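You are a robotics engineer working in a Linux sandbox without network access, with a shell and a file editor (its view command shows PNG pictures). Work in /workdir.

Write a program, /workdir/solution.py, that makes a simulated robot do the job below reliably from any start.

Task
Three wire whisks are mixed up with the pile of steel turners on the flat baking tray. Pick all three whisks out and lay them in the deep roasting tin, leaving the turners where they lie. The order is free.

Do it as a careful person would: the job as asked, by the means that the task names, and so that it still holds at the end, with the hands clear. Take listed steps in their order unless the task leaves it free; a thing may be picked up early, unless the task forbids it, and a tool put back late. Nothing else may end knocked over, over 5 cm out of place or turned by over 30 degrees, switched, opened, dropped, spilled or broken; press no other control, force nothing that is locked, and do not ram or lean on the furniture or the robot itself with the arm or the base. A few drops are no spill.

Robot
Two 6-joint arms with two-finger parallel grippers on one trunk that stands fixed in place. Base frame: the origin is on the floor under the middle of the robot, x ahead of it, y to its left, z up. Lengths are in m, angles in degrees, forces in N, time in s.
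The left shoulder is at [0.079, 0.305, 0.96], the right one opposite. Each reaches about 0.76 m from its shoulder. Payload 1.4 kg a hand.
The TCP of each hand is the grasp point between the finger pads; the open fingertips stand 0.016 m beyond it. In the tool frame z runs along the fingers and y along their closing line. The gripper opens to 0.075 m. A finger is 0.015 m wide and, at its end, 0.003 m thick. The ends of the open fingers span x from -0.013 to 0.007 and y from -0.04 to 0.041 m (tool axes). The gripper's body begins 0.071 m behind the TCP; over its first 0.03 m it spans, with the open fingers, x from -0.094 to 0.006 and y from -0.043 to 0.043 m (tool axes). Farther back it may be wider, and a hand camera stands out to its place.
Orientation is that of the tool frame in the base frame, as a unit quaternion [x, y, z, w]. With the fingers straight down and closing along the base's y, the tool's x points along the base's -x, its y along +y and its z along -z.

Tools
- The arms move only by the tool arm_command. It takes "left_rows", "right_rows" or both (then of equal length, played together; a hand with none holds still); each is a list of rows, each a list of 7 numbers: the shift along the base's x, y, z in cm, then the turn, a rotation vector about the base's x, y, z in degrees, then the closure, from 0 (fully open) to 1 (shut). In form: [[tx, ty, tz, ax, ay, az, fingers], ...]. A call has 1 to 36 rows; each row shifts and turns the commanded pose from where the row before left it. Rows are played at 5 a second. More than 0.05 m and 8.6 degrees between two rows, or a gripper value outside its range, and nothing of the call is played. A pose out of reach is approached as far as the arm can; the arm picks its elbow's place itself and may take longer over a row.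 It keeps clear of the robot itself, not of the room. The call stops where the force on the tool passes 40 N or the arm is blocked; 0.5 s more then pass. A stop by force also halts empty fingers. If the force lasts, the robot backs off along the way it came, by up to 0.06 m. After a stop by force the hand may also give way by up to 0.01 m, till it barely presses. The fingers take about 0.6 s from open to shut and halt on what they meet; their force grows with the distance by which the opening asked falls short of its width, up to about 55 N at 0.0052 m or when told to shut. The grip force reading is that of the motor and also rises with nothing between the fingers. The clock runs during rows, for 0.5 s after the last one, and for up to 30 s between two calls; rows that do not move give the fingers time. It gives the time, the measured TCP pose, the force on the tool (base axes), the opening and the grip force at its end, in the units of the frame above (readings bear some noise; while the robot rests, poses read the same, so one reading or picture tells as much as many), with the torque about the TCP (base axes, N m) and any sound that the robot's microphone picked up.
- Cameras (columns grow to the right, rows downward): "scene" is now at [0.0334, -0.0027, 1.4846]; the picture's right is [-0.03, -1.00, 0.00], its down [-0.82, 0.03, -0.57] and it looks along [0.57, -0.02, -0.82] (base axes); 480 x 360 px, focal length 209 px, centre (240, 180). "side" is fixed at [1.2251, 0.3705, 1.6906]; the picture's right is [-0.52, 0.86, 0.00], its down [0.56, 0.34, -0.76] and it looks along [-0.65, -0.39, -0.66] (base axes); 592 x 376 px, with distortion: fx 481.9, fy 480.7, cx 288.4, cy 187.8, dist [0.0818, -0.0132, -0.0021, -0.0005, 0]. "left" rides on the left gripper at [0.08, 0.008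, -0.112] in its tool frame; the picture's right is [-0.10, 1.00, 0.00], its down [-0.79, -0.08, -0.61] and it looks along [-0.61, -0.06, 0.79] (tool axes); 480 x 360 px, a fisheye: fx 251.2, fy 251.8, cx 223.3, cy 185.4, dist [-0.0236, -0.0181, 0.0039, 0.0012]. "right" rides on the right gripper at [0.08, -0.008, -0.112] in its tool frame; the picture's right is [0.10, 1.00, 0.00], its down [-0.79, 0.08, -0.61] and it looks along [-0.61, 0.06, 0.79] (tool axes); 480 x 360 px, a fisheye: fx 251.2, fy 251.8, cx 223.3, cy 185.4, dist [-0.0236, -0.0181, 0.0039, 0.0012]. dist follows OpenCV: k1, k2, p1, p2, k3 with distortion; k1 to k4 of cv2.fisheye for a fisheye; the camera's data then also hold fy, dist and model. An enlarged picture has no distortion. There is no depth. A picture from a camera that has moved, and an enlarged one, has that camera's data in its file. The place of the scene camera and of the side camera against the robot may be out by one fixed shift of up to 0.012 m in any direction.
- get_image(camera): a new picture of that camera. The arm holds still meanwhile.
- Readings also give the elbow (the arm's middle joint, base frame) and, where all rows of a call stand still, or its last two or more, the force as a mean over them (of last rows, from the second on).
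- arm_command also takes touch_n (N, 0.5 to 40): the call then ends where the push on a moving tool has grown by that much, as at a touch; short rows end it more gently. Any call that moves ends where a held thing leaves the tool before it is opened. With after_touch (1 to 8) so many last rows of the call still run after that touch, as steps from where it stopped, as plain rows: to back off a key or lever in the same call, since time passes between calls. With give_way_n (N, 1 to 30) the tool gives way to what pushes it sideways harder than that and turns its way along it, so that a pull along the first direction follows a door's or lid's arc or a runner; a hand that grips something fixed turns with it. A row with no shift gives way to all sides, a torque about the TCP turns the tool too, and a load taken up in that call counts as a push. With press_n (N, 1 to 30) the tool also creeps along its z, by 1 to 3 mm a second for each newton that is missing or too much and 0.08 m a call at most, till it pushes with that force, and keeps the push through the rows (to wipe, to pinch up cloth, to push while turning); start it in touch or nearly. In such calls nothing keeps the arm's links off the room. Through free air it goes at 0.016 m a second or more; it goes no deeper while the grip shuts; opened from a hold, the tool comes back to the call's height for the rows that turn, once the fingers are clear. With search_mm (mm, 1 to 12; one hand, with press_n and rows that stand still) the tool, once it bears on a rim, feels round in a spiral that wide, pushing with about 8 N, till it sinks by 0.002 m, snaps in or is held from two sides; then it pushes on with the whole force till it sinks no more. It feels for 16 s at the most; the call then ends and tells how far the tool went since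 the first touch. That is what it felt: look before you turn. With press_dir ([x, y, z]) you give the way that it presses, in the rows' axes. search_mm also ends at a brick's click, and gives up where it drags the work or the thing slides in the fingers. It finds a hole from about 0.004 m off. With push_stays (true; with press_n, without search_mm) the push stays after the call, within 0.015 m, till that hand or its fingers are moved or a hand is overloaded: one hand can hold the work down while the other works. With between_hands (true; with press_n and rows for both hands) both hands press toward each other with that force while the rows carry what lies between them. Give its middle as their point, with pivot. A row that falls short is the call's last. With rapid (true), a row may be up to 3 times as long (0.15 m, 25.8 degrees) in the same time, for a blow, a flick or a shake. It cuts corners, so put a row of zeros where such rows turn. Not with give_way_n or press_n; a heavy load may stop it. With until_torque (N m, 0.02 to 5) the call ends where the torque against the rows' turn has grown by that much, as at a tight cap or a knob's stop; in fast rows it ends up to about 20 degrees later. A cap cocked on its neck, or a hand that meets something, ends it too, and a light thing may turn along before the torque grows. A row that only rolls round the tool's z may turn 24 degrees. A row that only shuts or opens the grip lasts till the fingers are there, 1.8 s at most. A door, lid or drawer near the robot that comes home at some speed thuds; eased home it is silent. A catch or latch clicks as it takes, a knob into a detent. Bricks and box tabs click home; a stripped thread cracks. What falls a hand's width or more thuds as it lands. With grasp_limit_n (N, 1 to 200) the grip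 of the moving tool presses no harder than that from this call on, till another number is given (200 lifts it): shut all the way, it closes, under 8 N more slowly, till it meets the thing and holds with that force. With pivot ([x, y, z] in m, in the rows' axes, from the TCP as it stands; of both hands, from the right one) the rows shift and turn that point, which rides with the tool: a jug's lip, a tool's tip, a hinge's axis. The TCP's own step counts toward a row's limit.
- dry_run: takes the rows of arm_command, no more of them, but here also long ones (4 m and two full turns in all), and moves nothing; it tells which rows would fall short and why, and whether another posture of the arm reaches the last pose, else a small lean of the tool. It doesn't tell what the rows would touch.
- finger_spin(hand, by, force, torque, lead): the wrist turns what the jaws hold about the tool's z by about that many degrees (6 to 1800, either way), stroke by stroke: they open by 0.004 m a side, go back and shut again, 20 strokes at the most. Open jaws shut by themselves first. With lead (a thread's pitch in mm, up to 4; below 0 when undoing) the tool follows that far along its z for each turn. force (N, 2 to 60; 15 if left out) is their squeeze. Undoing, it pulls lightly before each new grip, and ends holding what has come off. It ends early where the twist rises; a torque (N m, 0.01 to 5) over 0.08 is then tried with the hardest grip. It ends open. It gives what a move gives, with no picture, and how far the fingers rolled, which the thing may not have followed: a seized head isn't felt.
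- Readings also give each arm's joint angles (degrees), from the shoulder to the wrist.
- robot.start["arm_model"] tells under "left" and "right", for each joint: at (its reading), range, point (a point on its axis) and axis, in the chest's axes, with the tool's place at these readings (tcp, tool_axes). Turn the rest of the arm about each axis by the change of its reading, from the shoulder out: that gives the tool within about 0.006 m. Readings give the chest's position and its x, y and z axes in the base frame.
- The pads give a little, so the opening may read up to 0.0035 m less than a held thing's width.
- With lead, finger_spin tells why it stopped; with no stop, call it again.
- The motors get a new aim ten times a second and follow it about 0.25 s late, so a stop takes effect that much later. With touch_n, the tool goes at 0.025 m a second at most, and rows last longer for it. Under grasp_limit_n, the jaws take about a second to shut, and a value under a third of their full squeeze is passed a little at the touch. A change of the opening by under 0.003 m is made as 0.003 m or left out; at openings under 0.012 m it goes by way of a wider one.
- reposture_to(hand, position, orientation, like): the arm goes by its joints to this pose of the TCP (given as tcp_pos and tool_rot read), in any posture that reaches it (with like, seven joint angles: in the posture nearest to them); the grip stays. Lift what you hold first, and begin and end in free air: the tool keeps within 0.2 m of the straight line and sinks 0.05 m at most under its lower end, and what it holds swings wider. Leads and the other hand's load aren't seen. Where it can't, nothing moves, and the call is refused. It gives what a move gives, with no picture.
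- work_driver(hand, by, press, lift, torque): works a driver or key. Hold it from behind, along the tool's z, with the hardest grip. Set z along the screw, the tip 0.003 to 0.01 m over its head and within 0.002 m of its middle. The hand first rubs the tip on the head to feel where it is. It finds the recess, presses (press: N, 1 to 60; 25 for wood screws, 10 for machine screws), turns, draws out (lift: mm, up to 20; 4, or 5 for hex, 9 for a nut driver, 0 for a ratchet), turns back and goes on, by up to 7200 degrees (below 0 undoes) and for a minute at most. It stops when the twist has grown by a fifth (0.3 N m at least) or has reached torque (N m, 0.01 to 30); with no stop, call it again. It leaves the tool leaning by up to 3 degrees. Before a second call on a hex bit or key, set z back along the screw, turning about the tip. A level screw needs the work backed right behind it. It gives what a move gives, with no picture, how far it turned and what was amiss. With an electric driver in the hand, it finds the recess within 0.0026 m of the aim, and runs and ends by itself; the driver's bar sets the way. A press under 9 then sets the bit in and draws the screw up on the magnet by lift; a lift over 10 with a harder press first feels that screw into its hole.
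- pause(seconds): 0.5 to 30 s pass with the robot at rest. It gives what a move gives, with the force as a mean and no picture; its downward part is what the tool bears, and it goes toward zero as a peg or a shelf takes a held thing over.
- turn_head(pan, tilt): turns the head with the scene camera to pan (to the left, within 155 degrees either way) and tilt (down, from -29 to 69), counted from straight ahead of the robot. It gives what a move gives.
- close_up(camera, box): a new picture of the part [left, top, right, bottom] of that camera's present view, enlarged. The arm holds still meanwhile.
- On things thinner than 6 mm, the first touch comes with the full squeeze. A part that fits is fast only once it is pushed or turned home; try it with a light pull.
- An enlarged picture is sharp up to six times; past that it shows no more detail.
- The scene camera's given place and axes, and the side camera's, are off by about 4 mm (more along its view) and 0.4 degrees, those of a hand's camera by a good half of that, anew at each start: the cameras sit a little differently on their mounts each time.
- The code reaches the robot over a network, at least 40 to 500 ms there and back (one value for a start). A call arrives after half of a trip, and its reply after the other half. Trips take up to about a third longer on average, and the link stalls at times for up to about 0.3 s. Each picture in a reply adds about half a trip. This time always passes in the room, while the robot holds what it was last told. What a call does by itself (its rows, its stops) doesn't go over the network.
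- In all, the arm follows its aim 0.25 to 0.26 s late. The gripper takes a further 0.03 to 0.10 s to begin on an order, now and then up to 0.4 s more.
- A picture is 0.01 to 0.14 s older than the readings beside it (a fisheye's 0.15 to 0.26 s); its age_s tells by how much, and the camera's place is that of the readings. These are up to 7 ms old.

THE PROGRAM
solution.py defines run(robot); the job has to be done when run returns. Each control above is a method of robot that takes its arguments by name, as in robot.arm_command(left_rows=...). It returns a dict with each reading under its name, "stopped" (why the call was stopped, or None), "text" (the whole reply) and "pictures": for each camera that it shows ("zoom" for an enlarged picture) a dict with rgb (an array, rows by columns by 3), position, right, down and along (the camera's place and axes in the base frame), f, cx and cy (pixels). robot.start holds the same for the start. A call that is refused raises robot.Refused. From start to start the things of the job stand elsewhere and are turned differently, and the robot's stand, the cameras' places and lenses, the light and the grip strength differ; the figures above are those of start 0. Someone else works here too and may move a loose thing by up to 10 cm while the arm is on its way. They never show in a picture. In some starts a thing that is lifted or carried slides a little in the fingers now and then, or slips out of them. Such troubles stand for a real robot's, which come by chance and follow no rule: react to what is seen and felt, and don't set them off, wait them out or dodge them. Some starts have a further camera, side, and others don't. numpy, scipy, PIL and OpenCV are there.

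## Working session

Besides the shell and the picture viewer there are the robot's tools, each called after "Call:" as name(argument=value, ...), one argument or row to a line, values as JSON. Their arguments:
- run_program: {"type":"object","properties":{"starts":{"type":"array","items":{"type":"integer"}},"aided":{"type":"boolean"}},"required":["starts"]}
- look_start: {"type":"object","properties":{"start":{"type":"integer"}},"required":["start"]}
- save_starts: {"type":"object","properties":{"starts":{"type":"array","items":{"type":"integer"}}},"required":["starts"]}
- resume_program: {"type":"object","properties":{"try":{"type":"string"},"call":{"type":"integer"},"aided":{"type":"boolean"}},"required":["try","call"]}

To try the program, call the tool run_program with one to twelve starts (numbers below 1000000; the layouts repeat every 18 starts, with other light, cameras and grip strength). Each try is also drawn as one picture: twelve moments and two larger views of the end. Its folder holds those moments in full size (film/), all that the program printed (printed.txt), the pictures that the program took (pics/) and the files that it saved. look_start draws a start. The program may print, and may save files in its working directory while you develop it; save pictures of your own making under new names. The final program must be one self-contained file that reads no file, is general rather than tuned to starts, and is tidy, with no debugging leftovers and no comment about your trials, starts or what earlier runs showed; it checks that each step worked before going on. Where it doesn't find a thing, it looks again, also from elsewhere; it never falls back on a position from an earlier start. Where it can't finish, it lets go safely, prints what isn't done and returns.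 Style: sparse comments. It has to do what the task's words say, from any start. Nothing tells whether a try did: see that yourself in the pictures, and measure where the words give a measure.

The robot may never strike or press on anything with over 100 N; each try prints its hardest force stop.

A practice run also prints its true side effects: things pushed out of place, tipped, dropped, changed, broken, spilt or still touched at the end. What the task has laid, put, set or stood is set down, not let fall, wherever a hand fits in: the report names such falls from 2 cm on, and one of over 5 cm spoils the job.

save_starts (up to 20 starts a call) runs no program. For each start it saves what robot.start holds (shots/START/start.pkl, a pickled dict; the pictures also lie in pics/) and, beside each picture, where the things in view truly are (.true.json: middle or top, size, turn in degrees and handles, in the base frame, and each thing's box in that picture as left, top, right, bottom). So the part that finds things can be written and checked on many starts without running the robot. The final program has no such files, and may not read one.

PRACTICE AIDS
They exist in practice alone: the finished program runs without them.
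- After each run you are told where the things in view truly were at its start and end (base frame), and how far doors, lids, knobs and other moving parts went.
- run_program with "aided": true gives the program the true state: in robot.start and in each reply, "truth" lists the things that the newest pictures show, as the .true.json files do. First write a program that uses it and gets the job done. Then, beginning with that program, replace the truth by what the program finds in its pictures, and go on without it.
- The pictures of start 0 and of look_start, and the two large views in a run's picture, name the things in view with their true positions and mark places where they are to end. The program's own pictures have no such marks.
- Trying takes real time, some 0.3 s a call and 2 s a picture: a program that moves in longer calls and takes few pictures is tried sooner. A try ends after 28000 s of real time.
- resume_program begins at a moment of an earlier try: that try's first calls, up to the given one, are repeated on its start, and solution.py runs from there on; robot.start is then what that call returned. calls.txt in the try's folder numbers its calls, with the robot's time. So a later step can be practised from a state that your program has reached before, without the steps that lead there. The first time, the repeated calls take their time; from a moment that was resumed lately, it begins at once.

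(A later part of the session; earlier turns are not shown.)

```bash
cd /workdir && cat runs/008_start0/events.txt | cut -c1-260; cat runs/008_start0/printed.txt; ls runs/008_start0
```

```text
t6 c12 survey tin [ 0.643 -0.171  0.555] tray [ 0.525  0.285 -0.002] (0.593 0.275 0.895 y-86 t5) (0.399 0.277 0.895 y-86 t5) (0.505 0.260 0.895 y-91 t5) [2.43, 2.31, 2.14, 1.41, 1.3] TRUE (0.591 0.277 0.895 y-87) (0.496 0.256 0.900 y-90) (0.394 0.278 0.896 y-8
t6 c12 choose ('left', 0.0, '(0.399 0.277 0.895 y-86 t5)', 's0.093', 'ax', [-1.0, 0.0, 0.0], 'roll5')
t23 c14 lying left (0.399 0.272 0.895 y-88 t5) d7 [1.77, 1.76, 1.22, 1.11] TRUE (0.394 0.278 0.896 y-86)
t26 c16 centre (0.398 0.272 0.895 y-87 t5) d2 [1.77]
t29 c17 reach left [1. 0. 1.] lag [1. 1. 4.] F [0.1, 0.8, 1.9]
t30 c18 grip left 0 0.0195 F [0.5, 1.3, 2.5]
t40 c20 routed left w 0.0195 believed (0.521 0.024 0.981 y16 t-2)
t47 c22 find_offered RAISED the whisk is not seen in the other hand [np.float64(1.11), np.float64(1.11), np.float64(1.1)]
t47 c22 hand_over RAISED the whisk is not seen in the other hand [np.float64(1.11), np.float64(1.11), np.float64(1.1)]
t47 c22 FAILED transfer None
t63 c25 routed left w 0.0195 believed (0.393 0.285 1.003 y-90 t5)
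t68 c29 reach left [ 2.  2. 13.] lag [ 5.  5. 31.] F [-0.5, -1.2, 16.2]
t69 c30 set_opening RAISED the move stopped: stopped in row 1 (left hand): the force on the tool passed its limit at 40 N (the readings are from after the stop); the commanded pose is now the measured one []
t69 c30 set_down RAISED the move stopped: stopped in row 1 (left hand): the force on the tool passed its limit at 40 N (the readings are from after the stop); the commanded pose is now the measured one []
t69 c30 FAILED put_away stopped in row 1 (left hand): the force on the tool passed its limit at 40 N (the readings are from after the stop); the commanded pose is now the measured one
t79 c32 recovered
t79 c42 survey tin [ 0.643 -0.17   0.555] tray [ 0.525  0.284 -0.001] (0.594 0.276 0.895 y-86 t5) (0.503 0.259 0.895 y-91 t5) (0.402 0.294 0.898 y-89 t3) [2.42, 2.38, 2.17, 1.43, 1.3] TRUE (0.591 0.277 0.895 y-87) (0.495 0.255 0.900 y-90) (0.396 0.291 0.902 y-
t79 c42 choose ('left', 0.0, '(0.402 0.294 0.898 y-89 t3)', 's0.093', 'ax', [-1.0, 0.0, 0.0], 'roll5')
t100 c44 lying left (0.402 0.279 0.895 y-91 t4) d17 [1.76, 1.7, 1.42, 1.23] TRUE (0.396 0.291 0.902 y-88)
t104 c46 centre (0.400 0.280 0.895 y-89 t4) d7 [1.75]
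t107 c47 reach left [ 0. -1. -2.] lag [1. 0. 2.] F [-4.7, 1.3, -0.1]
t108 c48 grip left 0 0.018 F [-1.5, 0.1, 1.1]
t119 c50 routed left w 0.018 believed (0.523 0.023 0.985 y16 t-1)
t126 c52 find_offered RAISED the whisk is not seen in the other hand [np.float64(1.15), np.float64(1.15), np.float64(1.15)]
t126 c52 hand_over RAISED the whisk is not seen in the other hand [np.float64(1.15), np.float64(1.15), np.float64(1.15)]
t126 c52 FAILED transfer None
t142 c55 routed left w 0.0158 believed (0.393 0.285 1.003 y-90 t5)
t146 c58 reach left [0. 0. 0.] lag [-0. -0.  7.] F [1.0, 1.3, 5.4]
t148 c59 grip left 0.042 0.0415 F [-0.4, 1.3, 2.3]
t148 c59 set down left cost0.2 (0.395 0.286 0.896 y-90 t5)
t158 c61 recovered
t158 c71 survey tin [ 0.643 -0.171  0.555] tray [ 0.525  0.284 -0.002] (0.593 0.277 0.895 y-86 t5) (0.502 0.258 0.895 y-92 t5) (0.401 0.304 0.898 y-89 t3) [2.48, 2.42, 2.14, 1.46, 1.3] TRUE (0.591 0.276 0.895 y-87) (0.495 0.255 0.900 y-91) (0.391 0.299 0.903 y
t158 c71 choose ('left', 0.0, '(0.401 0.304 0.898 y-89 t3)', 's0.093', 'ax', [-1.0, 0.0, 0.0], 'roll5')
t178 c73 lying left (0.401 0.291 0.898 y-91 t3) d13 [1.87, 1.71, 1.45, 1.04] TRUE (0.391 0.299 0.903 y-87)
t181 c75 centre (0.398 0.292 0.898 y-90 t3) d6 [1.53]
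t184 c76 reach left [ 1. -1. -1.] lag [ 2. -0.  4.] F [2.8, 1.2, 1.8]
t185 c77 grip left 0 0.0167 F [-0.1, -0.1, 2.4]
t196 c79 routed left w 0.0164 believed (0.523 0.024 0.987 y16 t-1)
t203 c81 find_offered RAISED the whisk is not seen in the other hand [np.float64(1.25), np.float64(1.26), np.float64(1.25)]
t203 c81 hand_over RAISED the whisk is not seen in the other hand [np.float64(1.25), np.float64(1.26), np.float64(1.25)]
t203 c81 FAILED transfer None
t220 c84 routed left w 0.0164 believed (0.393 0.285 1.003 y-90 t6)
t225 c88 reach left [1. 1. 6.] lag [ 4.  3. 21.] F [-5.8, 1.5, 10.3]
t226 c89 grip left 0.042 0.0425 F [-5.0, 0.5, 6.2]
t226 c89 set down left cost0.2 (0.395 0.286 0.896 y-90 t5)
t236 c91 recovered
t236 c101 survey tin [ 0.643 -0.17   0.555] tray [ 0.525  0.284 -0.003] (0.593 0.275 0.895 y-87 t5) (0.502 0.257 0.895 y-92 t5) (0.385 0.314 0.898 y-92 t3) [2.45, 2.39, 2.19, 1.45, 1.29] TRUE (0.591 0.276 0.895 y-87) (0.494 0.255 0.900 y-91) (0.376 0.310 0.895
t236 c101 choose ('left', 0.0, '(0.385 0.314 0.898 y-92 t3)', 's0.093', 'ax', [-1.0, 0.0, 0.0], 'roll5')
t253 c103 lying left (0.387 0.304 0.898 y-93 t3) d12 [1.78, 1.52, 1.42, 1.2] TRUE (0.376 0.310 0.895 y-87)
t256 c105 centre (0.386 0.304 0.898 y-91 t3) d6 [1.65]
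t258 c106 reach left [-0.  1.  0.] lag [1. 1. 3.] F [0.4, 0.7, 0.7]
t259 c107 grip left 0 0.0195 F [0.7, -0.3, 3.1]
t261 c108 FAILED transfer stopped in row 7 (left hand): the held thing left the tool; the commanded pose is now the measured one
t263 c109 grip left 0.042 0.0422 F [-0.8, 0.4, -0.5]
t272 c111 recovered
t272 c121 survey tin [ 0.643 -0.171  0.556] tray [ 0.525  0.285 -0.001] (0.594 0.275 0.895 y-86 t5) (0.502 0.258 0.895 y-92 t5) (0.387 0.326 0.898 y-93 t3) [2.41, 2.33, 2.19, 1.46, 1.29] TRUE (0.591 0.276 0.895 y-87) (0.494 0.255 0.900 y-91) (0.378 0.324 0.894
t272 c121 choose ('left', 0.2, '(0.502 0.258 0.895 y-92 t5)', 's0.093', 'ax', [-1.0, 0.0, 0.0], 'roll10')
t289 c123 lying left (0.499 0.243 0.897 y-94 t6) d17 [1.85, 1.75, 1.46, 1.44] TRUE (0.494 0.255 0.900 y-91)
t292 c125 centre (0.497 0.243 0.897 y-93 t6) d5 [1.71]
t294 c126 reach left [ 1. -2.  1.] lag [2. 0. 7.] F [1.1, 0.9, 1.6]
t296 c127 grip left 0 0.0183 F [3.2, -0.2, 2.7]
t307 c129 routed left w 0.0167 believed (0.527 0.022 0.982 y16 t-0)
t314 c131 find_offered RAISED the whisk is not seen in the other hand [np.float64(1.25), np.float64(1.25), np.float64(1.24)]
t314 c131 hand_over RAISED the whisk is not seen in the other hand [np.float64(1.25), np.float64(1.25), np.float64(1.24)]
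t314 c131 FAILED transfer None
t331 c134 routed left w 0.0167 believed (0.474 0.285 0.999 y-90 t5)
t336 c138 reach left [ 5.  1. 12.] lag [19.  3. 30.] F [-0.8, 0.4, 8.9]
t337 c139 set_opening RAISED the move stopped: stopped in row 1 (left hand): the force on the tool passed its limit at 40 N (the readings are from after the stop); the commanded pose is now the measured one []
t337 c139 set_down RAISED the move stopped: stopped in row 1 (left hand): the force on the tool passed its limit at 40 N (the readings are from after the stop); the commanded pose is now the measured one []
t337 c139 FAILED put_away stopped in row 1 (left hand): the force on the tool passed its limit at 40 N (the readings are from after the stop); the commanded pose is now the measured one
t347 c141 recovered
t347 c151 survey tin [ 0.643 -0.171  0.556] tray [ 0.525  0.285 -0.001] (0.617 0.280 0.895 y-80 t5) (0.388 0.327 0.898 y-93 t3) (0.474 0.315 0.898 y-90 t3) [2.52, 2.36, 2.21, 1.43, 1.32] TRUE (0.621 0.280 0.890 y-83) (0.468 0.312 0.899 y-89) (0.378 0.324 0.894
t347 c151 choose ('left', 0.2, '(0.474 0.315 0.898 y-90 t3)', 's0.093', 'ax', [-1.0, 0.0, 0.0], 'roll10')
t363 c153 lying left (0.472 0.306 0.898 y-91 t3) d10 [1.78, 1.66, 1.54, 1.53] TRUE (0.468 0.312 0.899 y-89)
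t367 c155 centre (0.472 0.306 0.898 y-90 t3) d3 [1.84]
t370 c156 reach left [ 1. -1.  1.] lag [-0. -0.  5.] F [0.0, 0.9, 2.5]
t371 c157 grip left 0 0.0189 F [-3.6, 1.3, 1.3]
t382 c159 routed left w 0.0186 believed (0.522 0.023 0.985 y16 t-1)
t389 c161 find_offered RAISED the whisk is not seen in the other hand [np.float64(1.17), np.float64(1.17), np.float64(1.17)]
t389 c161 hand_over RAISED the whisk is not seen in the other hand [np.float64(1.17), np.float64(1.17), np.float64(1.17)]
t389 c161 FAILED transfer None
t406 c164 routed left w 0.0186 believed (0.472 0.284 0.995 y-90 t5)
t412 c168 reach left [5. 1. 9.] lag [ 7. -1. 27.] F [-1.2, 1.1, 10.6]
t413 c169 set_opening RAISED the move stopped: left hand out of reach, approached as far as the arm can []
t413 c169 set_down RAISED the move stopped: left hand out of reach, approached as far as the arm can []
t413 c169 FAILED put_away None
t423 c171 recovered
t423 c181 survey tin [ 0.643 -0.171  0.555] tray [ 0.524  0.285 -0.002] (0.617 0.280 0.895 y-80 t5) (0.388 0.327 0.898 y-93 t3) (0.477 0.301 0.898 y-86 t3) [2.46, 2.33, 2.22, 1.44, 1.32] TRUE (0.622 0.280 0.890 y-83) (0.471 0.297 0.902 y-85) (0.378 0.324 0.894
t423 c181 choose ('left', 0.2, '(0.477 0.301 0.898 y-86 t3)', 's0.093', 'ax', [-1.0, 0.0, 0.0], 'roll10')
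t439 c183 lying left (0.476 0.291 0.898 y-88 t3) d10 [1.99, 1.61, 1.58] TRUE (0.471 0.297 0.902 y-85)
t442 c185 centre (0.475 0.291 0.898 y-87 t3) d3 [1.8]
t446 c188 reach left [ 1. -0. -8.] lag [ -5.   1. -26.] F [-0.6, 1.0, 1.0]
t447 c189 grip left 0 0.018 F [3.0, 0.5, 2.9]
t458 c191 routed left w 0.0174 believed (0.516 0.023 0.955 y16 t-1)
t465 c193 find_offered RAISED the whisk is not seen in the other hand [np.float64(1.0), np.float64(1.0), np.float64(0.99)]
t465 c193 hand_over RAISED the whisk is not seen in the other hand [np.float64(1.0), np.float64(1.0), np.float64(0.99)]
t465 c193 FAILED transfer None
t482 c196 routed left w 0.0174 believed (0.465 0.285 0.966 y-90 t5)
t486 c200 reach left [ 1. -1.  6.] lag [-7. -7.  0.] F [-3.4, -2.5, 16.2]
t489 c201 grip left 0.042 0.0418 F [0.9, -0.1, 0.2]
t489 c201 set down left cost0.2 (0.474 0.286 0.896 y-90 t5)
t498 c203 recovered
t498 c213 survey tin [ 0.643 -0.171  0.556] tray [0.53  0.341 3.003] (0.484 0.282 0.900 y-82 t7) (0.628 0.324 0.895 y-88 t5) (0.406 0.404 0.898 y-102 t3) [2.32, 2.21, 2.06, 1.39, 1.29] TRUE (0.634 0.324 0.890 y-91) (0.479 0.283 0.901 y-82) (0.397 0.402 0.894 y
t498 c213 choose ('left', 0.2, '(0.484 0.282 0.900 y-82 t7)', 's0.093', 'ax', [-1.0, 0.0, 0.0], 'roll10')
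t517 c215 lying left (0.484 0.275 0.900 y-83 t7) d8 [1.76, 1.72, 1.37, 1.22] TRUE (0.479 0.283 0.901 y-82)
t521 c217 centre (0.483 0.274 0.900 y-83 t7) d2 [1.74]
t525 c219 reach left [ 4.  1. -0.] lag [ -4.   3. -18.] F [-2.1, 1.6, 4.1]
t526 c220 grip left 0 0.017 F [-1.8, 1.0, 2.7]
t536 c222 routed left w 0.017 believed (0.527 0.030 0.970 y18 t3)
t543 c224 offered (0.541 0.016 0.963 y10 t-1) exp (0.527 0.030 0.970 y18 t3) s0.081 [1.39] TRUE (0.540 0.019 0.946 y5)
t546 c225 reach right [-0.  1.  3.] lag [ 4. -4.  4.] F [-0.3, -1.0, 1.8]
t546 c226 find_offered RAISED the whisk is not seen in the other hand [np.float64(1.12), np.float64(1.13), np.float64(1.12)]
t546 c226 hand_over RAISED the whisk is not seen in the other hand [np.float64(1.39), np.float64(1.39), np.float64(1.39), np.float64(1.12), np.float64(1.13), np.float64(1.12)]
t546 c226 FAILED transfer None
t561 c229 routed left w 0.017 believed (0.479 0.342 0.964 y82 t4)
t566 c233 reach left [ 9.  0. 20.] lag [27.  4. 38.] F [-5.8, 1.9, 23.0]
t567 c234 set_opening RAISED the move stopped: stopped in row 1 (left hand): the force on the tool passed its limit at 40 N (the readings are from after the stop); the commanded pose is now the measured one []
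t567 c234 set_down RAISED the move stopped: stopped in row 1 (left hand): the force on the tool passed its limit at 40 N (the readings are from after the stop); the commanded pose is now the measured one []
t567 c234 FAILED put_away stopped in row 1 (left hand): the force on the tool passed its limit at 40 N (the readings are from after the stop); the commanded pose is now the measured one
t574 c236 recovered
t574 c246 survey tin [ 0.643 -0.171  0.555] tray [0.53  0.344 3.005] (0.407 0.404 0.898 y-102 t3) (0.527 0.337 0.895 y-69 t5) (0.521 0.374 0.911 y73 t13) [2.26, 2.09, 2.04, 1.5, 1.26] TRUE (0.521 0.336 0.898 y-69) (0.507 0.359 0.920 y64) (0.397 0.402 0.894 y-9
t574 c246 choose ('left', 2.8, '(0.407 0.404 0.898 y-102 t3)', 's0.093', 'ax', [0.98, -0.0, -0.17], 'roll5')
t589 c248 lying left (0.408 0.408 0.897 y-103 t3) d5 [1.82, 1.48, 0.95] TRUE (0.397 0.402 0.894 y-97)
t592 c250 centre (0.405 0.409 0.897 y-103 t3) d3 [1.84]
t594 c251 reach left [-0. -1.  0.] lag [-2.  2.  2.] F [-3.0, -1.4, 1.4]
t596 c252 grip left 0 0.0195 F [-2.3, -0.8, 0.5]
t612 c255 routed left w 0.0195 believed (0.535 -0.049 0.990 y32 t4)
t612 c260 tin same
t621 c264 reach left [ 6. -4. 18.] lag [17. -8. 36.] F [-6.5, 6.9, 2.6]
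t622 c265 grip left 0.042 0.0412 F [-2.1, 2.1, 4.4]
t622 c265 set down left cost6.2 (0.565 -0.113 0.888 y32 t5)
t635 c278 survey tin [ 0.631 -0.119  0.411] tray [0.529 0.341 3.004] (0.528 0.337 0.895 y-69 t5) (0.522 0.375 0.911 y73 t13) (0.585 -0.040 0.887 y30 t5) [2.48, 2.11, 2.02, 1.5, 1.29] TRUE (0.521 0.336 0.898 y-69) (0.507 0.359 0.920 y64) (0.576 -0.042 0.892 y30
t635 c278 choose ('left', 5.4, '(0.522 0.375 0.911 y73 t13)', 's0.034', 'ax', [-0.98, 0.0, 0.17], 'roll-20')
t653 c280 find_lying RAISED the whisk is not where it was [np.float64(0.78), np.float64(1.37), np.float64(1.16), np.float64(1.47), np.float64(1.23), np.float64(0.91)]
t653 c280 FAILED transfer None
t663 c282 recovered
t663 c292 survey tin [ 0.632 -0.119  0.415] tray [0.529 0.341 3.004] (0.528 0.337 0.895 y-69 t5) (0.522 0.375 0.911 y73 t13) (0.585 -0.040 0.887 y30 t5) [2.48, 2.11, 2.03, 1.49, 1.28] TRUE (0.521 0.336 0.898 y-69) (0.507 0.359 0.920 y64) (0.576 -0.042 0.892 y3
t663 c292 choose ('left', 8.3, '(0.522 0.375 0.911 y73 t13)', 's0.034', 'ax', [-0.98, 0.0, 0.17], 'roll-20')
t680 c294 find_lying RAISED the whisk is not where it was [np.float64(0.78), np.float64(1.36), np.float64(1.16), np.float64(1.49), np.float64(1.23), np.float64(0.9)]
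t680 c294 FAILED transfer None
t689 c296 recovered
t689 c306 survey tin [ 0.631 -0.118  0.412] tray [0.53  0.341 3.004] (0.528 0.336 0.895 y-69 t5) (0.522 0.375 0.911 y73 t13) (0.585 -0.040 0.887 y30 t5) [2.48, 2.11, 2.03, 1.51, 1.28] TRUE (0.521 0.336 0.898 y-69) (0.507 0.359 0.920 y64) (0.576 -0.042 0.892 y3
t689 c306 choose ('left', 11.3, '(0.522 0.375 0.911 y73 t13)', 's0.034', 'ax', [-0.98, 0.0, 0.17], 'roll-20')
t703 c308 find_lying RAISED the whisk is not where it was [np.float64(0.81), np.float64(1.38), np.float64(1.16), np.float64(1.49), np.float64(1.24), np.float64(0.93)]
t703 c308 FAILED transfer None
t712 c310 recovered
t712 c320 survey tin [ 0.632 -0.119  0.416] tray [0.53  0.341 3.004] (0.528 0.337 0.895 y-69 t5) (0.522 0.375 0.911 y73 t13) (0.585 -0.040 0.887 y30 t5) [2.48, 2.11, 2.03, 1.5, 1.28] TRUE (0.521 0.336 0.898 y-69) (0.507 0.359 0.920 y64) (0.576 -0.042 0.892 y30
t712 c320 choose ('left', 11.9, '(0.522 0.375 0.911 y73 t13)', 's0.080', 'ax', [-1.0, 0.0, 0.0], 'roll-50')
t730 c322 find_lying RAISED the whisk is not where it was [np.float64(1.12), np.float64(1.19), np.float64(1.32), np.float64(1.26), np.float64(1.28), np.float64(1.37)]
t730 c322 FAILED transfer None
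t739 c324 recovered
t739 c334 survey tin [ 0.631 -0.119  0.417] tray [0.529 0.341 3.004] (0.528 0.336 0.895 y-69 t5) (0.521 0.375 0.911 y73 t13) (0.585 -0.040 0.887 y30 t5) [2.49, 2.11, 2.03, 1.5, 1.29] TRUE (0.521 0.336 0.898 y-69) (0.507 0.359 0.920 y64) (0.576 -0.042 0.892 y30
t739 c334 choose ('left', 13.4, '(0.521 0.375 0.911 y73 t13)', 's0.059', 'ax', [-0.98, 0.0, 0.17], 'roll-50')
t757 c336 find_lying RAISED the whisk is not where it was [np.float64(1.01), np.float64(0.94), np.float64(1.41), np.float64(1.09), np.float64(1.36), np.float64(1.29)]
t757 c336 FAILED transfer None
t766 c338 recovered
t766 c348 survey tin [ 0.631 -0.119  0.416] tray [0.53  0.341 3.004] (0.528 0.337 0.895 y-69 t5) (0.522 0.375 0.911 y73 t13) (0.585 -0.040 0.887 y30 t5) [2.48, 2.11, 2.02, 1.51, 1.28] TRUE (0.521 0.336 0.898 y-69) (0.507 0.359 0.920 y64) (0.576 -0.042 0.892 y3
Setback: the whisk is not seen in the other hand.
Setback: the move stopped: stopped in row 1 (left hand): the force on the tool passed its limit at 40 N (the readings are from after the stop); the commanded pose is now the measured one.
Setback: the whisk is not seen in the other hand.
Setback: the whisk is not seen in the other hand.
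Setback: the move stopped: stopped in row 7 (left hand): the held thing left the tool; the commanded pose is now the measured one.
Setback: the whisk is not seen in the other hand.
Setback: the move stopped: stopped in row 1 (left hand): the force on the tool passed its limit at 40 N (the readings are from after the stop); the commanded pose is now the measured one.
Setback: the whisk is not seen in the other hand.
Setback: the move stopped: left hand out of reach, approached as far as the arm can.
Setback: the whisk is not seen in the other hand.
Setback: the whisk is not seen in the other hand.
Setback: the move stopped: stopped in row 1 (left hand): the force on the tool passed its limit at 40 N (the readings are from after the stop); the commanded pose is now the measured one.
Setback: the whisk is not where it was.
Setback: the whisk is not where it was.
Setback: the whisk is not where it was.
Setback: the whisk is not where it was.
Setback: the whisk is not where it was.
Not done: 2 of the whisks not seen in the tin.
calls.txt
events.txt
film
film.png
fits.pkl
log.pkl
pics
printed.txt
solution.py
```

```bash
cd /workdir && cat runs/008_start7/events.txt | cut -c1-260; cat runs/008_start13/events.txt | cut -c1-260; cat dev/common.py dev/t7.py
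```

```text
t6 c12 survey tin [0.678 0.114 0.22 ] tray [0.514 0.491 0.005] (0.582 0.480 0.895 y-87 t5) (0.388 0.483 0.895 y-85 t5) (0.493 0.465 0.895 y-91 t5) [2.28, 2.24, 2.18, 1.49, 1.44] TRUE (0.591 0.485 0.895 y-87) (0.496 0.463 0.900 y-90) (0.393 0.486 0.896 y-86)
t6 c12 choose ('left', 0.9, '(0.582 0.480 0.895 y-87 t5)', 's0.093', 'ax', [-0.98, -0.0, -0.17], 'roll20')
t24 c14 lying left (0.588 0.485 0.895 y-84 t5) d7 [1.79, 1.67, 1.52, 0.92] TRUE (0.591 0.485 0.895 y-87)
t27 c16 centre (0.589 0.485 0.895 y-84 t5) d1 [1.66]
t29 c17 reach left [-0.  0. -1.] lag [-1.  2.  8.] F [-0.3, -0.2, 1.4]
t31 c18 grip left 0 0.0171 F [-6.3, -1.9, 0.1]
t43 c21 routed left w 0.0171 believed (0.524 0.023 0.987 y16 t-1)
t50 c23 offered (0.530 0.031 0.990 y19 t1) exp (0.524 0.023 0.987 y16 t-1) s0.085 [1.94] TRUE (0.523 0.024 0.985 y13)
t53 c24 reach right [ 1. -1.  1.] lag [ 0. -3.  4.] F [-1.2, -1.7, 0.9]
t53 c25 offered (0.521 0.029 0.992 y20 t2) exp (0.530 0.031 0.990 y19 t1) s0.093 [1.68] TRUE (0.523 0.023 0.985 y13)
t55 c26 reach right [0. 3. 3.] lag [ 1. -0.  6.] F [-3.6, -2.2, -0.4]
t57 c27 grip right 0 0.0221 F [2.6, 1.5, 2.3]
t59 c28 grip left 0.042 0.0423 F [0.2, 0.9, 0.6]
t68 c30 handed over cost3.2 taken s0.039 [-0.94  0.    0.34] roll30
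t70 c31 routed right w 0.0196 believed (0.617 -0.018 0.996 y12 t3)
t70 c36 tin same
t79 c40 reach right [ 8.  3. 10.] lag [26. 14. 28.] F [8.2, 3.9, 3.9]
t80 c41 grip right 0.042 0.042 F [5.8, 4.3, 4.7]
t80 c41 set down right cost1.4 (0.663 0.019 0.888 y13 t5)
t90 c53 survey tin [0.676 0.112 0.225] tray [0.514 0.491 0.005] (0.388 0.482 0.895 y-85 t5) (0.493 0.465 0.895 y-91 t5) (0.669 0.007 0.887 y10 t5) [2.29, 2.27, 2.25, 1.48, 1.45] TRUE (0.668 0.014 0.882 y6) (0.496 0.463 0.900 y-90) (0.393 0.486 0.896 y-85)
t90 c53 choose ('left', 1.6, '(0.493 0.465 0.895 y-91 t5)', 's0.092', 'ax', [-0.94, -0.0, -0.34], 'roll5')
t110 c55 lying left (0.496 0.464 0.895 y-89 t5) d3 [1.77, 1.49, 1.42] TRUE (0.496 0.463 0.900 y-90)
t114 c57 centre (0.496 0.464 0.895 y-89 t5) d1 [1.69]
t116 c58 reach left [ 2. -1.  1.] lag [ 1. -0.  7.] F [-2.1, -1.6, 0.6]
t118 c59 grip left 0 0.0196 F [-5.4, -2.3, -0.6]
t129 c62 routed left w 0.0196 believed (0.525 0.023 0.987 y16 t-0)
t136 c64 offered (0.522 0.031 0.989 y19 t-0) exp (0.525 0.023 0.987 y16 t-0) s0.092 [1.58] TRUE (0.519 0.025 0.987 y12)
t138 c65 reach right [-0.  2.  3.] lag [-1. -2.  3.] F [-3.0, -2.5, -1.3]
t138 c66 offered (0.521 0.030 0.990 y17 t1) exp (0.522 0.031 0.989 y19 t-0) s0.093 [1.42] TRUE (0.519 0.025 0.987 y12)
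t141 c67 reach right [1. 0. 4.] lag [ 0. -2.  7.] F [-0.1, -0.3, 0.7]
t143 c68 grip right 0 0.0213 F [0.1, -0.6, 1.1]
t145 c69 grip left 0.042 0.0417 F [-2.1, 0.0, 0.3]
t154 c71 handed over cost5.1 taken s0.027 [-0.94  0.    0.34] roll30
t156 c72 routed right w 0.0196 believed (0.602 0.046 0.998 y13 t3)
t156 c77 tin same
t164 c81 reach right [ 6.  5. 12.] lag [11.  8. 30.] F [9.8, 5.2, 6.3]
t166 c82 grip right 0.042 0.0414 F [-7.9, -4.3, 2.7]
t166 c82 set down right cost2.6 (0.641 0.104 0.888 y13 t5)
t177 c95 survey tin [0.675 0.111 0.228] tray [0.514 0.493 0.002] (0.388 0.482 0.895 y-85 t5) (0.665 0.005 0.887 y10 t5) (0.646 0.093 0.887 y11 t5) [2.31, 2.26, 2.24, 1.49, 1.44] TRUE (0.667 0.014 0.882 y6) (0.644 0.100 0.888 y7) (0.393 0.486 0.896 y-85)
t177 c95 choose ('left', 2.1, '(0.388 0.482 0.895 y-85 t5)', 's0.092', 'ax', [-0.94, -0.0, -0.34], 'roll-5')
t198 c97 lying left (0.396 0.486 0.895 y-83 t5) d7 [1.65, 1.55, 1.38, 1.08] TRUE (0.393 0.486 0.896 y-85)
t202 c99 centre (0.394 0.486 0.895 y-84 t5) d1 [1.65]
t205 c100 reach left [ 3. -3.  0.] lag [ 4. -1.  5.] F [2.7, 0.4, 1.6]
t206 c101 grip left 0 0.0193 F [2.5, 0.0, 2.7]
t217 c103 routed left w 0.0193 believed (0.522 0.023 0.985 y16 t-1)
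t223 c105 find_offered RAISED the whisk is not seen in the other hand [np.float64(1.29), np.float64(1.29), np.float64(1.28)]
t223 c105 hand_over RAISED the whisk is not seen in the other hand [np.float64(1.29), np.float64(1.29), np.float64(1.28)]
t223 c105 FAILED transfer None
t239 c108 routed left w 0.0193 believed (0.387 0.489 1.000 y89 t4)
t243 c111 reach left [ 0. -1.  4.] lag [ 1. -4. 12.] F [2.1, 2.5, 7.0]
t244 c112 grip left 0.042 0.0423 F [0.2, 1.6, 5.0]
t244 c112 set down left cost0.6 (0.384 0.491 0.896 y90 t5)
t250 c114 recovered
t250 c124 survey tin [0.675 0.111 0.227] tray [0.514 0.492 0.006] (0.667 0.006 0.887 y10 t5) (0.645 0.093 0.887 y11 t5) (0.374 0.489 0.895 y91 t5) [2.31, 2.25, 2.21, 1.48, 1.45] TRUE (0.667 0.014 0.882 y6) (0.644 0.100 0.888 y7) (0.380 0.491 0.895 y90)
t250 c124 choose ('left', 0.0, '(0.374 0.489 0.895 y91 t5)', 's0.093', 'ax', [-1.0, 0.0, 0.0], 'roll-5')
t263 c126 lying left (0.380 0.478 0.898 y92 t3) d16 [1.55, 1.23, 1.17, 1.09] TRUE (0.380 0.491 0.895 y90)
t266 c128 centre (0.379 0.478 0.898 y92 t3) d2 [1.7]
t269 c129 reach left [ 0. -0. -0.] lag [ 1. -0.  5.] F [1.3, 1.1, 1.3]
t270 c130 grip left 0 0.0202 F [-0.9, -1.5, 1.2]
t278 c132 routed left w 0.0202 believed (0.591 0.237 0.997 y20 t3)
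t278 c137 tin same
t286 c141 reach left [ 1. -1. 10.] lag [-2. -1. 28.] F [-10.8, 1.6, 5.6]
t288 c142 grip left 0.042 0.042 F [-6.2, 1.9, 5.2]
t288 c142 set down left cost4.4 (0.624 0.176 0.888 y19 t5)
t297 c154 survey tin [0.675 0.112 0.225] tray [0.514 0.491 0.004] (0.666 0.006 0.887 y10 t5) (0.647 0.094 0.887 y10 t5) (0.642 0.155 0.888 y13 t5) [2.33, 2.31, 2.22, 1.45, 1.43] TRUE (0.667 0.014 0.882 y6) (0.644 0.100 0.888 y7) (0.643 0.156 0.892 y13)
t297 c154 choose None
t6 c12 survey tin [ 0.558 -0.235  0.014] tray [0.522 0.1   0.016] (0.595 0.096 0.895 y-85 t5) (0.397 0.095 0.895 y-85 t5) (0.504 0.073 0.895 y-91 t4) [2.42, 2.25, 2.09, 1.41, 1.17] TRUE (0.590 0.091 0.895 y-87) (0.497 0.069 0.900 y-90) (0.394 0.092 0.896 y-86)
t6 c12 choose ('right', 4.1, '(0.397 0.095 0.895 y-85 t5)', 's0.094', 'ax', [0.94, -0.0, -0.34], 'roll20')
t28 c15 lying right (0.399 0.114 0.898 y-82 t3) d20 [1.67, 1.6, 1.54, 0.97] TRUE (0.394 0.092 0.896 y-86)
t32 c17 centre (0.400 0.114 0.898 y-83 t3) d3 [1.48]
t35 c18 reach right [-2.  1. -1.] lag [-4. -1.  9.] F [-5.9, -9.0, -0.9]
t37 c19 grip right 0 0.0178 F [0.5, 3.3, 1.9]
t46 c21 routed right w 0.0174 believed (0.496 -0.200 0.997 y-179 t4)
t46 c28 tin same
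t56 c32 reach right [-0.  2.  9.] lag [-2.  0. 27.] F [-10.6, -2.5, 4.5]
t58 c33 grip right 0.042 0.0422 F [-4.8, -2.1, 5.2]
t58 c33 set down right cost2.5 (0.523 -0.145 0.888 y-179 t5)
t67 c45 survey tin [ 0.558 -0.237  0.013] tray [0.523 0.101 0.01 ] (0.594 0.095 0.895 y-85 t5) (0.504 0.074 0.895 y-91 t5) (0.527 -0.133 0.887 y173 t5) [2.47, 2.46, 2.14, 1.42, 1.17] TRUE (0.591 0.091 0.895 y-87) (0.496 0.069 0.900 y-90) (0.515 -0.141 0.888 y1
t67 c45 choose ('left', 0.3, '(0.504 0.074 0.895 y-91 t5)', 's0.093', 'ax', [-1.0, 0.0, 0.0], 'roll15')
t90 c47 lying left (0.494 0.072 0.895 y-89 t5) d16 [1.52, 1.39, 1.3] TRUE (0.496 0.069 0.900 y-90)
t94 c49 centre (0.495 0.072 0.895 y-89 t5) d0 [1.72]
t97 c50 reach left [ 0. -3.  2.] lag [ 0. -2.  7.] F [-0.3, -0.6, 1.3]
t98 c51 grip left 0 0.0189 F [-1.1, 0.8, 1.9]
t108 c53 routed left w 0.017 believed (0.521 0.021 0.985 y16 t-1)
t116 c55 offered (0.521 0.014 0.984 y6 t-5) exp (0.521 0.021 0.985 y16 t-1) s0.095 [1.47] TRUE (0.518 0.003 0.978 y-6)
t119 c56 reach right [0. 3. 5.] lag [-0. -1.  7.] F [0.3, -1.6, 0.5]
t119 c57 find_offered RAISED the whisk is not seen in the other hand [np.float64(1.04), np.float64(1.04), np.float64(1.04)]
t119 c57 hand_over RAISED the whisk is not seen in the other hand [np.float64(1.47), np.float64(1.47), np.float64(1.47), np.float64(1.04), np.float64(1.04), np.float64(1.04)]
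t119 c57 FAILED transfer None
t136 c60 routed left w 0.017 believed (0.392 0.103 0.996 y-89 t4)
t143 c64 reach left [ 7. -3. 14.] lag [ 25. -12.  32.] F [-2.9, 2.1, 13.0]
t144 c65 grip left 0.042 0.0418 F [0.0, -1.0, 5.6]
t144 c65 set down left cost0.2 (0.393 0.100 0.896 y-89 t5)
t154 c67 recovered
t154 c77 survey tin [ 0.559 -0.237  0.013] tray [0.518 0.099 0.007] (0.594 0.096 0.895 y-85 t5) (0.390 0.103 0.895 y-90 t4) (0.527 -0.133 0.887 y173 t5) [2.46, 2.31, 2.09, 1.4, 1.3] TRUE (0.591 0.091 0.895 y-87) (0.383 0.098 0.902 y-88) (0.515 -0.141 0.888 y17
t154 c77 choose ('left', 0.0, '(0.390 0.103 0.895 y-90 t4)', 's0.093', 'ax', [-1.0, 0.0, 0.0], 'roll5')
t177 c79 lying left (0.382 0.099 0.895 y-87 t5) d15 [1.69, 1.46, 1.41, 1.19] TRUE (0.383 0.098 0.902 y-88)
t181 c81 centre (0.382 0.099 0.895 y-87 t5) d1 [1.7]
t184 c82 reach left [ 1. -1.  0.] lag [ 3. -1.  5.] F [0.3, -1.0, 1.2]
t185 c83 grip left 0 0.0186 F [0.1, 0.4, 1.0]
t195 c85 routed left w 0.0186 believed (0.522 0.020 0.986 y16 t-1)
t202 c87 find_offered RAISED the whisk is not seen in the other hand [np.float64(1.19), np.float64(1.19), np.float64(1.19)]
t202 c87 hand_over RAISED the whisk is not seen in the other hand [np.float64(1.19), np.float64(1.19), np.float64(1.19)]
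t202 c87 FAILED transfer None
t220 c90 routed left w 0.0186 believed (0.386 0.100 0.997 y-89 t4)
t225 c94 reach left [ 4. -3. -2.] lag [ 13. -12.   9.] F [-1.4, -0.3, 3.1]
t227 c95 grip left 0.042 0.0414 F [-0.5, 0.4, 3.2]
t227 c95 set down left cost0.2 (0.388 0.099 0.896 y-90 t5)
t237 c97 recovered
t237 c107 survey tin [ 0.557 -0.235  0.012] tray [0.518 0.099 0.018] (0.594 0.095 0.895 y-86 t5) (0.390 0.098 0.895 y-89 t5) (0.527 -0.133 0.887 y173 t5) [2.45, 2.29, 2.12, 1.38, 1.32] TRUE (0.591 0.091 0.895 y-87) (0.387 0.095 0.895 y-89) (0.515 -0.141 0.888 
t237 c107 choose ('left', 0.0, '(0.390 0.098 0.895 y-89 t5)', 's0.093', 'ax', [-1.0, 0.0, 0.0], 'roll5')
t256 c109 lying left (0.385 0.105 0.898 y-87 t3) d14 [1.74, 1.43, 1.4, 1.14] TRUE (0.387 0.095 0.895 y-89)
t259 c111 centre (0.385 0.105 0.898 y-88 t3) d2 [1.63]
t261 c112 reach left [ 1. -1. -1.] lag [ 1. -1.  3.] F [-1.1, -0.6, 0.9]
t263 c113 grip left 0 0.0198 F [-1.8, 0.9, 0.7]
t273 c115 routed left w 0.0198 believed (0.520 0.019 0.985 y15 t-1)
t280 c117 offered (0.534 0.030 0.990 y22 t3) exp (0.520 0.019 0.985 y15 t-1) s0.077 [1.46] TRUE (0.522 0.017 0.985 y12)
t283 c118 reach right [1. 1. 2.] lag [ 1. -2.  4.] F [-2.9, -1.7, -0.4]
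t283 c119 offered (0.521 0.024 0.992 y22 t3) exp (0.534 0.030 0.990 y22 t3) s0.091 [1.54] TRUE (0.522 0.017 0.985 y12)
t286 c120 reach right [-1.  1.  2.] lag [ 0. -2.  6.] F [-2.2, -1.3, 0.8]
t288 c121 grip right 0 0.0213 F [-2.6, -2.1, -0.2]
t290 c122 grip left 0.042 0.0419 F [-1.0, -0.9, 0.9]
t299 c124 handed over cost2.1 taken s0.039 [-0.94  0.    0.34] roll30
t303 c125 routed right w 0.0211 believed (0.584 -0.233 0.981 y1 t2)
t303 c132 tin same
t313 c136 reach right [5. 0. 8.] lag [ 8.  0. 26.] F [-7.3, -2.3, 8.7]
t314 c137 set_opening RAISED the move stopped: stopped in row 1 (right hand): the force on the tool passed its limit at 40 N (the readings are from after the stop); the commanded pose is now the measured one []
t314 c137 set_down RAISED the move stopped: stopped in row 1 (right hand): the force on the tool passed its limit at 40 N (the readings are from after the stop); the commanded pose is now the measured one []
t314 c137 FAILED transfer stopped in row 1 (right hand): the force on the tool passed its limit at 40 N (the readings are from after the stop); the commanded pose is now the measured one
t322 c139 recovered
t322 c149 survey tin [ 0.558 -0.237  0.013] tray [0.521 0.102 0.004] (0.594 0.095 0.895 y-86 t5) (0.527 -0.134 0.887 y174 t5) (0.608 -0.253 0.887 y-9 t5) [2.43, 2.24, 2.12, 1.39, 1.31] TRUE (0.591 0.091 0.895 y-87) (0.597 -0.250 0.888 y-13) (0.515 -0.141 0.888
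t322 c149 choose ('right', 0.5, '(0.608 -0.253 0.887 y-9 t5)', 's0.092', 'ax', [-0.98, 0.0, 0.17], 'roll10')
t344 c151 lying right (0.603 -0.251 0.887 y-5 t5) d10 [2.22, 1.72, 0.95, 0.82] TRUE (0.597 -0.250 0.888 y-13)
t348 c153 centre (0.603 -0.252 0.887 y-6 t5) d1 [1.59]
t352 c155 reach right [ 1.  0. -1.] lag [ 2. -4.  6.] F [2.8, -1.0, 4.8]
t354 c156 grip right 0 0.019 F [2.6, 0.0, 2.0]
t358 c158 routed right w 0.0189 believed (0.519 -0.327 0.985 y1 t3)
t358 c165 tin same
t367 c168 reach right [-0. -0.  5.] lag [-6. -2.  4.] F [3.5, -0.8, 5.0]
t369 c169 grip right 0.042 0.0419 F [1.0, 0.5, 1.7]
t369 c169 set down right cost0.0 (0.524 -0.327 0.888 y1 t5)
t376 c181 survey tin [ 0.558 -0.237  0.011] tray [0.521 0.103 0.003] (0.594 0.095 0.895 y-86 t5) (0.527 -0.133 0.887 y173 t5) (0.526 -0.338 0.887 y-3 t5) [2.44, 2.41, 2.13, 1.38, 1.32] TRUE (0.591 0.091 0.895 y-87) (0.514 -0.330 0.888 y-7) (0.515 -0.141 0.888 
t376 c181 choose ('left', 0.6, '(0.594 0.095 0.895 y-86 t5)', 's0.093', 'ax', [-1.0, 0.0, 0.0], 'roll20')
t396 c183 lying left (0.585 0.101 0.895 y-85 t5) d13 [1.48, 1.4, 1.32, 1.27] TRUE (0.591 0.091 0.895 y-87)
t400 c185 centre (0.583 0.101 0.895 y-85 t5) d2 [1.61]
t403 c187 reach left [ 2. -1. -3.] lag [ 1. -0. -2.] F [7.0, -3.0, 1.1]
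t405 c188 grip left 0 0.0174 F [2.3, -1.0, 0.5]
t415 c190 routed left w 0.0174 believed (0.524 0.022 0.976 y15 t-2)
t422 c192 offered (0.532 0.035 0.981 y20 t0) exp (0.524 0.022 0.976 y15 t-2) s0.082 [1.37] TRUE (0.527 0.024 0.974 y10)
t425 c193 reach right [-1.  1.  2.] lag [-2. -4. -0.] F [-2.4, -2.2, 0.0]
t425 c194 offered (0.532 0.034 0.983 y20 t1) exp (0.532 0.035 0.981 y20 t0) s0.081 [1.57] TRUE (0.527 0.024 0.974 y10)
t429 c196 reach right [ 1. -0. -3.] lag [ 0. -3.  2.] F [3.3, 2.4, 2.5]
t431 c197 grip right 0 0.0219 F [-0.9, -0.3, 0.3]
t433 c198 grip left 0.042 0.0426 F [2.2, -1.5, -0.8]
t442 c200 handed over cost1.7 taken s0.039 [-0.94  0.    0.34] roll30
t446 c201 routed right w 0.0194 believed (0.570 -0.236 0.984 y1 t2)
t446 c208 tin same
t456 c212 reach right [5. 0. 6.] lag [23.  4. 24.] F [-2.1, 1.3, 8.2]
t458 c213 grip right 0.042 0.0421 F [-0.3, 3.2, 8.6]
t458 c213 set down right cost0.2 (0.575 -0.237 0.888 y1 t5)
t465 c225 survey tin [ 0.558 -0.238  0.004] tray [0.521 0.101 0.012] (0.527 -0.136 0.887 y173 t4) (0.525 -0.341 0.887 y-4 t5) (0.580 -0.255 0.887 y-8 t5) [2.47, 2.4, 2.3, 1.37, 1.29] TRUE (0.570 -0.249 0.882 y-12) (0.513 -0.333 0.888 y-8) (0.515 -0.144 0.888 y
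t465 c225 choose None
import json,os,pickle,time,sys
def load(*parts):
    import glob
    g=globals()
    src=''.join(open(f).read() for f in sorted(glob.glob('/workdir/src/*.py')) if os.path.basename(f)[0] in parts)
    open('/tmp/_built.py','w').write(src)
    exec(compile(src,'/tmp/_built.py','exec'),g)
def true_whisk(t):
    tilt=np.radians(t['tilt']); a=heading(np.radians(t['yaw']),tilt); c=np.array(t['centre'])
    return Whisk(c-a*LENGTH/2,a)
def true_scene(T):
    tin=[t for t in T if t['name']=='sheet']; tray=[t for t in T if t['name']=='baking tray']
    return Scene(Pan(*tin[0]['top'][:2],np.radians(tin[0]['yaw']),TIN_SIZE) if tin else None,Pan(*tray[0]['centre'][:2],np.radians(tray[0]['yaw']),TRAY_SIZE) if tray else None,[true_whisk(t) for t in T if t['name']=='whisk'])
def load_mosaic(d):
    c,g,m=pickle.load(open(d+'/mosaic.pkl','rb')); cam=Camera.__new__(Camera); cam.__dict__=c
    L=pickle.load(open(d+'/log.pkl','rb'))
    return cam,g.astype(np.float32),m,true_scene(L['pics'][-1]['truth']+[t for t in L['start_truth'] if t['name']=='baking tray'])
def load_log(d):
    import glob
    L=pickle.load(open(d+'/log.pkl','rb'))
    F=[f for f in sorted(glob.glob(d+'/pics/*.png')) if not os.path.basename(f).startswith('000')]
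    F.sort(key=lambda f:int(os.path.basename(f).split('_')[0]))
    assert len(F)==len(L['pics']),(len(F),len(L['pics']))
    for e,f in zip(L['pics'],F): e['file']=f
    return L
def picture(e): return dict(e['pic'],rgb=cv2.imread(e['file'])[:,:,::-1])
def show(g): return cv2.cvtColor(np.clip((g/20)**2-8,0,255).astype(np.uint8),cv2.COLOR_GRAY2BGR)
def tile(ims,nc,out='/workdir/dev/t.png',sc=1):
    h=max(i.shape[0] for i in ims); w=max(i.shape[1] for i in ims)
    ims=[np.pad(i,((0,h-i.shape[0]),(0,w-i.shape[1]),(0,0))) for i in ims]
    while len(ims)%nc: ims.append(ims[0]*0)
    M=np.vstack([np.hstack(ims[i:i+nc]) for i in range(0,len(ims),nc)])
    cv2.imwrite(out,M if sc==1 else cv2.resize(M,None,fx=sc,fy=sc,interpolation=cv2.INTER_AREA))
def pline(im,cam,P,col,S=1):
    cv2.polylines(im,[np.round(((cam.project(P)+.5)*S-.5)*16).clip(-1e6,1e6).astype(np.int32)],False,col,1,cv2.LINE_AA,4)
def draw_whisk(im,cam,w,col,S=1):
    n=unit(np.cross(w.axis,w.butt-cam.position))
    for s in(np.linspace(0,NECK,20),np.linspace(NECK,LENGTH,30)):
        P=along(w,s); r=radius(s)[:,None]
        pline(im,cam,np.concatenate([P+r*n,(P-r*n)[::-1],(P+r*n)[:1]]),col,S)
def draw_pan(im,cam,pan,col,S=1):
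    a,b,h=pan.size; P=np.array([[1,1],[1,-1],[-1,-1],[-1,1],[1,1]])*[a/2,b/2]
    P=np.concatenate([np.linspace(p,q,20) for p,q in zip(P,P[1:])])
    pline(im,cam,from_pan(pan,np.c_[P,np.full(len(P),TABLE+h)]),col,S)

def state_pose(st,h): return Pose(np.array(st[h+'_tcp_pos']),Rotation.from_quat(st[h+'_tool_rot']).as_matrix())
def hand_view(e):
    p=picture(e); cam=Camera(p); h=e['cam']; pose=state_pose(e['state'],h)
    v,u=np.indices((360,480))
    ok=~own_hand(cam,pose,e['state'][h+'_grip_width'],(360,480))&(np.hypot(u-cam.centre[0],v-cam.centre[1])<cam.focal[0]*.98)
    return View(cam,grey(p['rgb']),ok),pose
def cue_str(v,f): return ' '.join('%2d'%(x[0]*100) for x in whisk_cues(v,Whisk(f.butt[None],f.axis[None])).values())

def load_run(d):
    L=load_log(d); F=pickle.load(open(d+'/fits.pkl','rb'))
    for e in L['pics']: e['fits']=[]
    for k,g,r,s in F['fits']: L['pics'][k]['fits'].append((Whisk(*g),Whisk(*r),s))
    return L
exec(open('/workdir/dev/common.py').read()); load('a','b','c')
tag=sys.argv[1]; n=int(sys.argv[2]); ims=[]
for d in sys.argv[3:]:
    L=load_run('runs/'+d); k=0
    for i,e in enumerate(L['pics']):
        if e['tag']==tag and e['cam'] in SIDE and k<n:
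            k+=1
            v,pose=hand_view(e); im=(255*(cv2.imread(e['file'])/255)**.75).astype(np.uint8)
            f,s=distinct([(r,s) for g,r,s in e['fits']])[0]
            g=e['fits'][1 if tag=='find_offered' else 0][0]
            draw_whisk(im,v.camera,g,(0,0,255)); draw_whisk(im,v.camera,f,(0,255,0))
            cv2.putText(im,f"{d} {i} {s:.2f}",(5,350),0,.5,(0,255,255),1); ims.append(im); print(d,i,'%.2f'%s,cue_str(v,f),'grain %.2f'%v.grain)
tile(ims,4)
```

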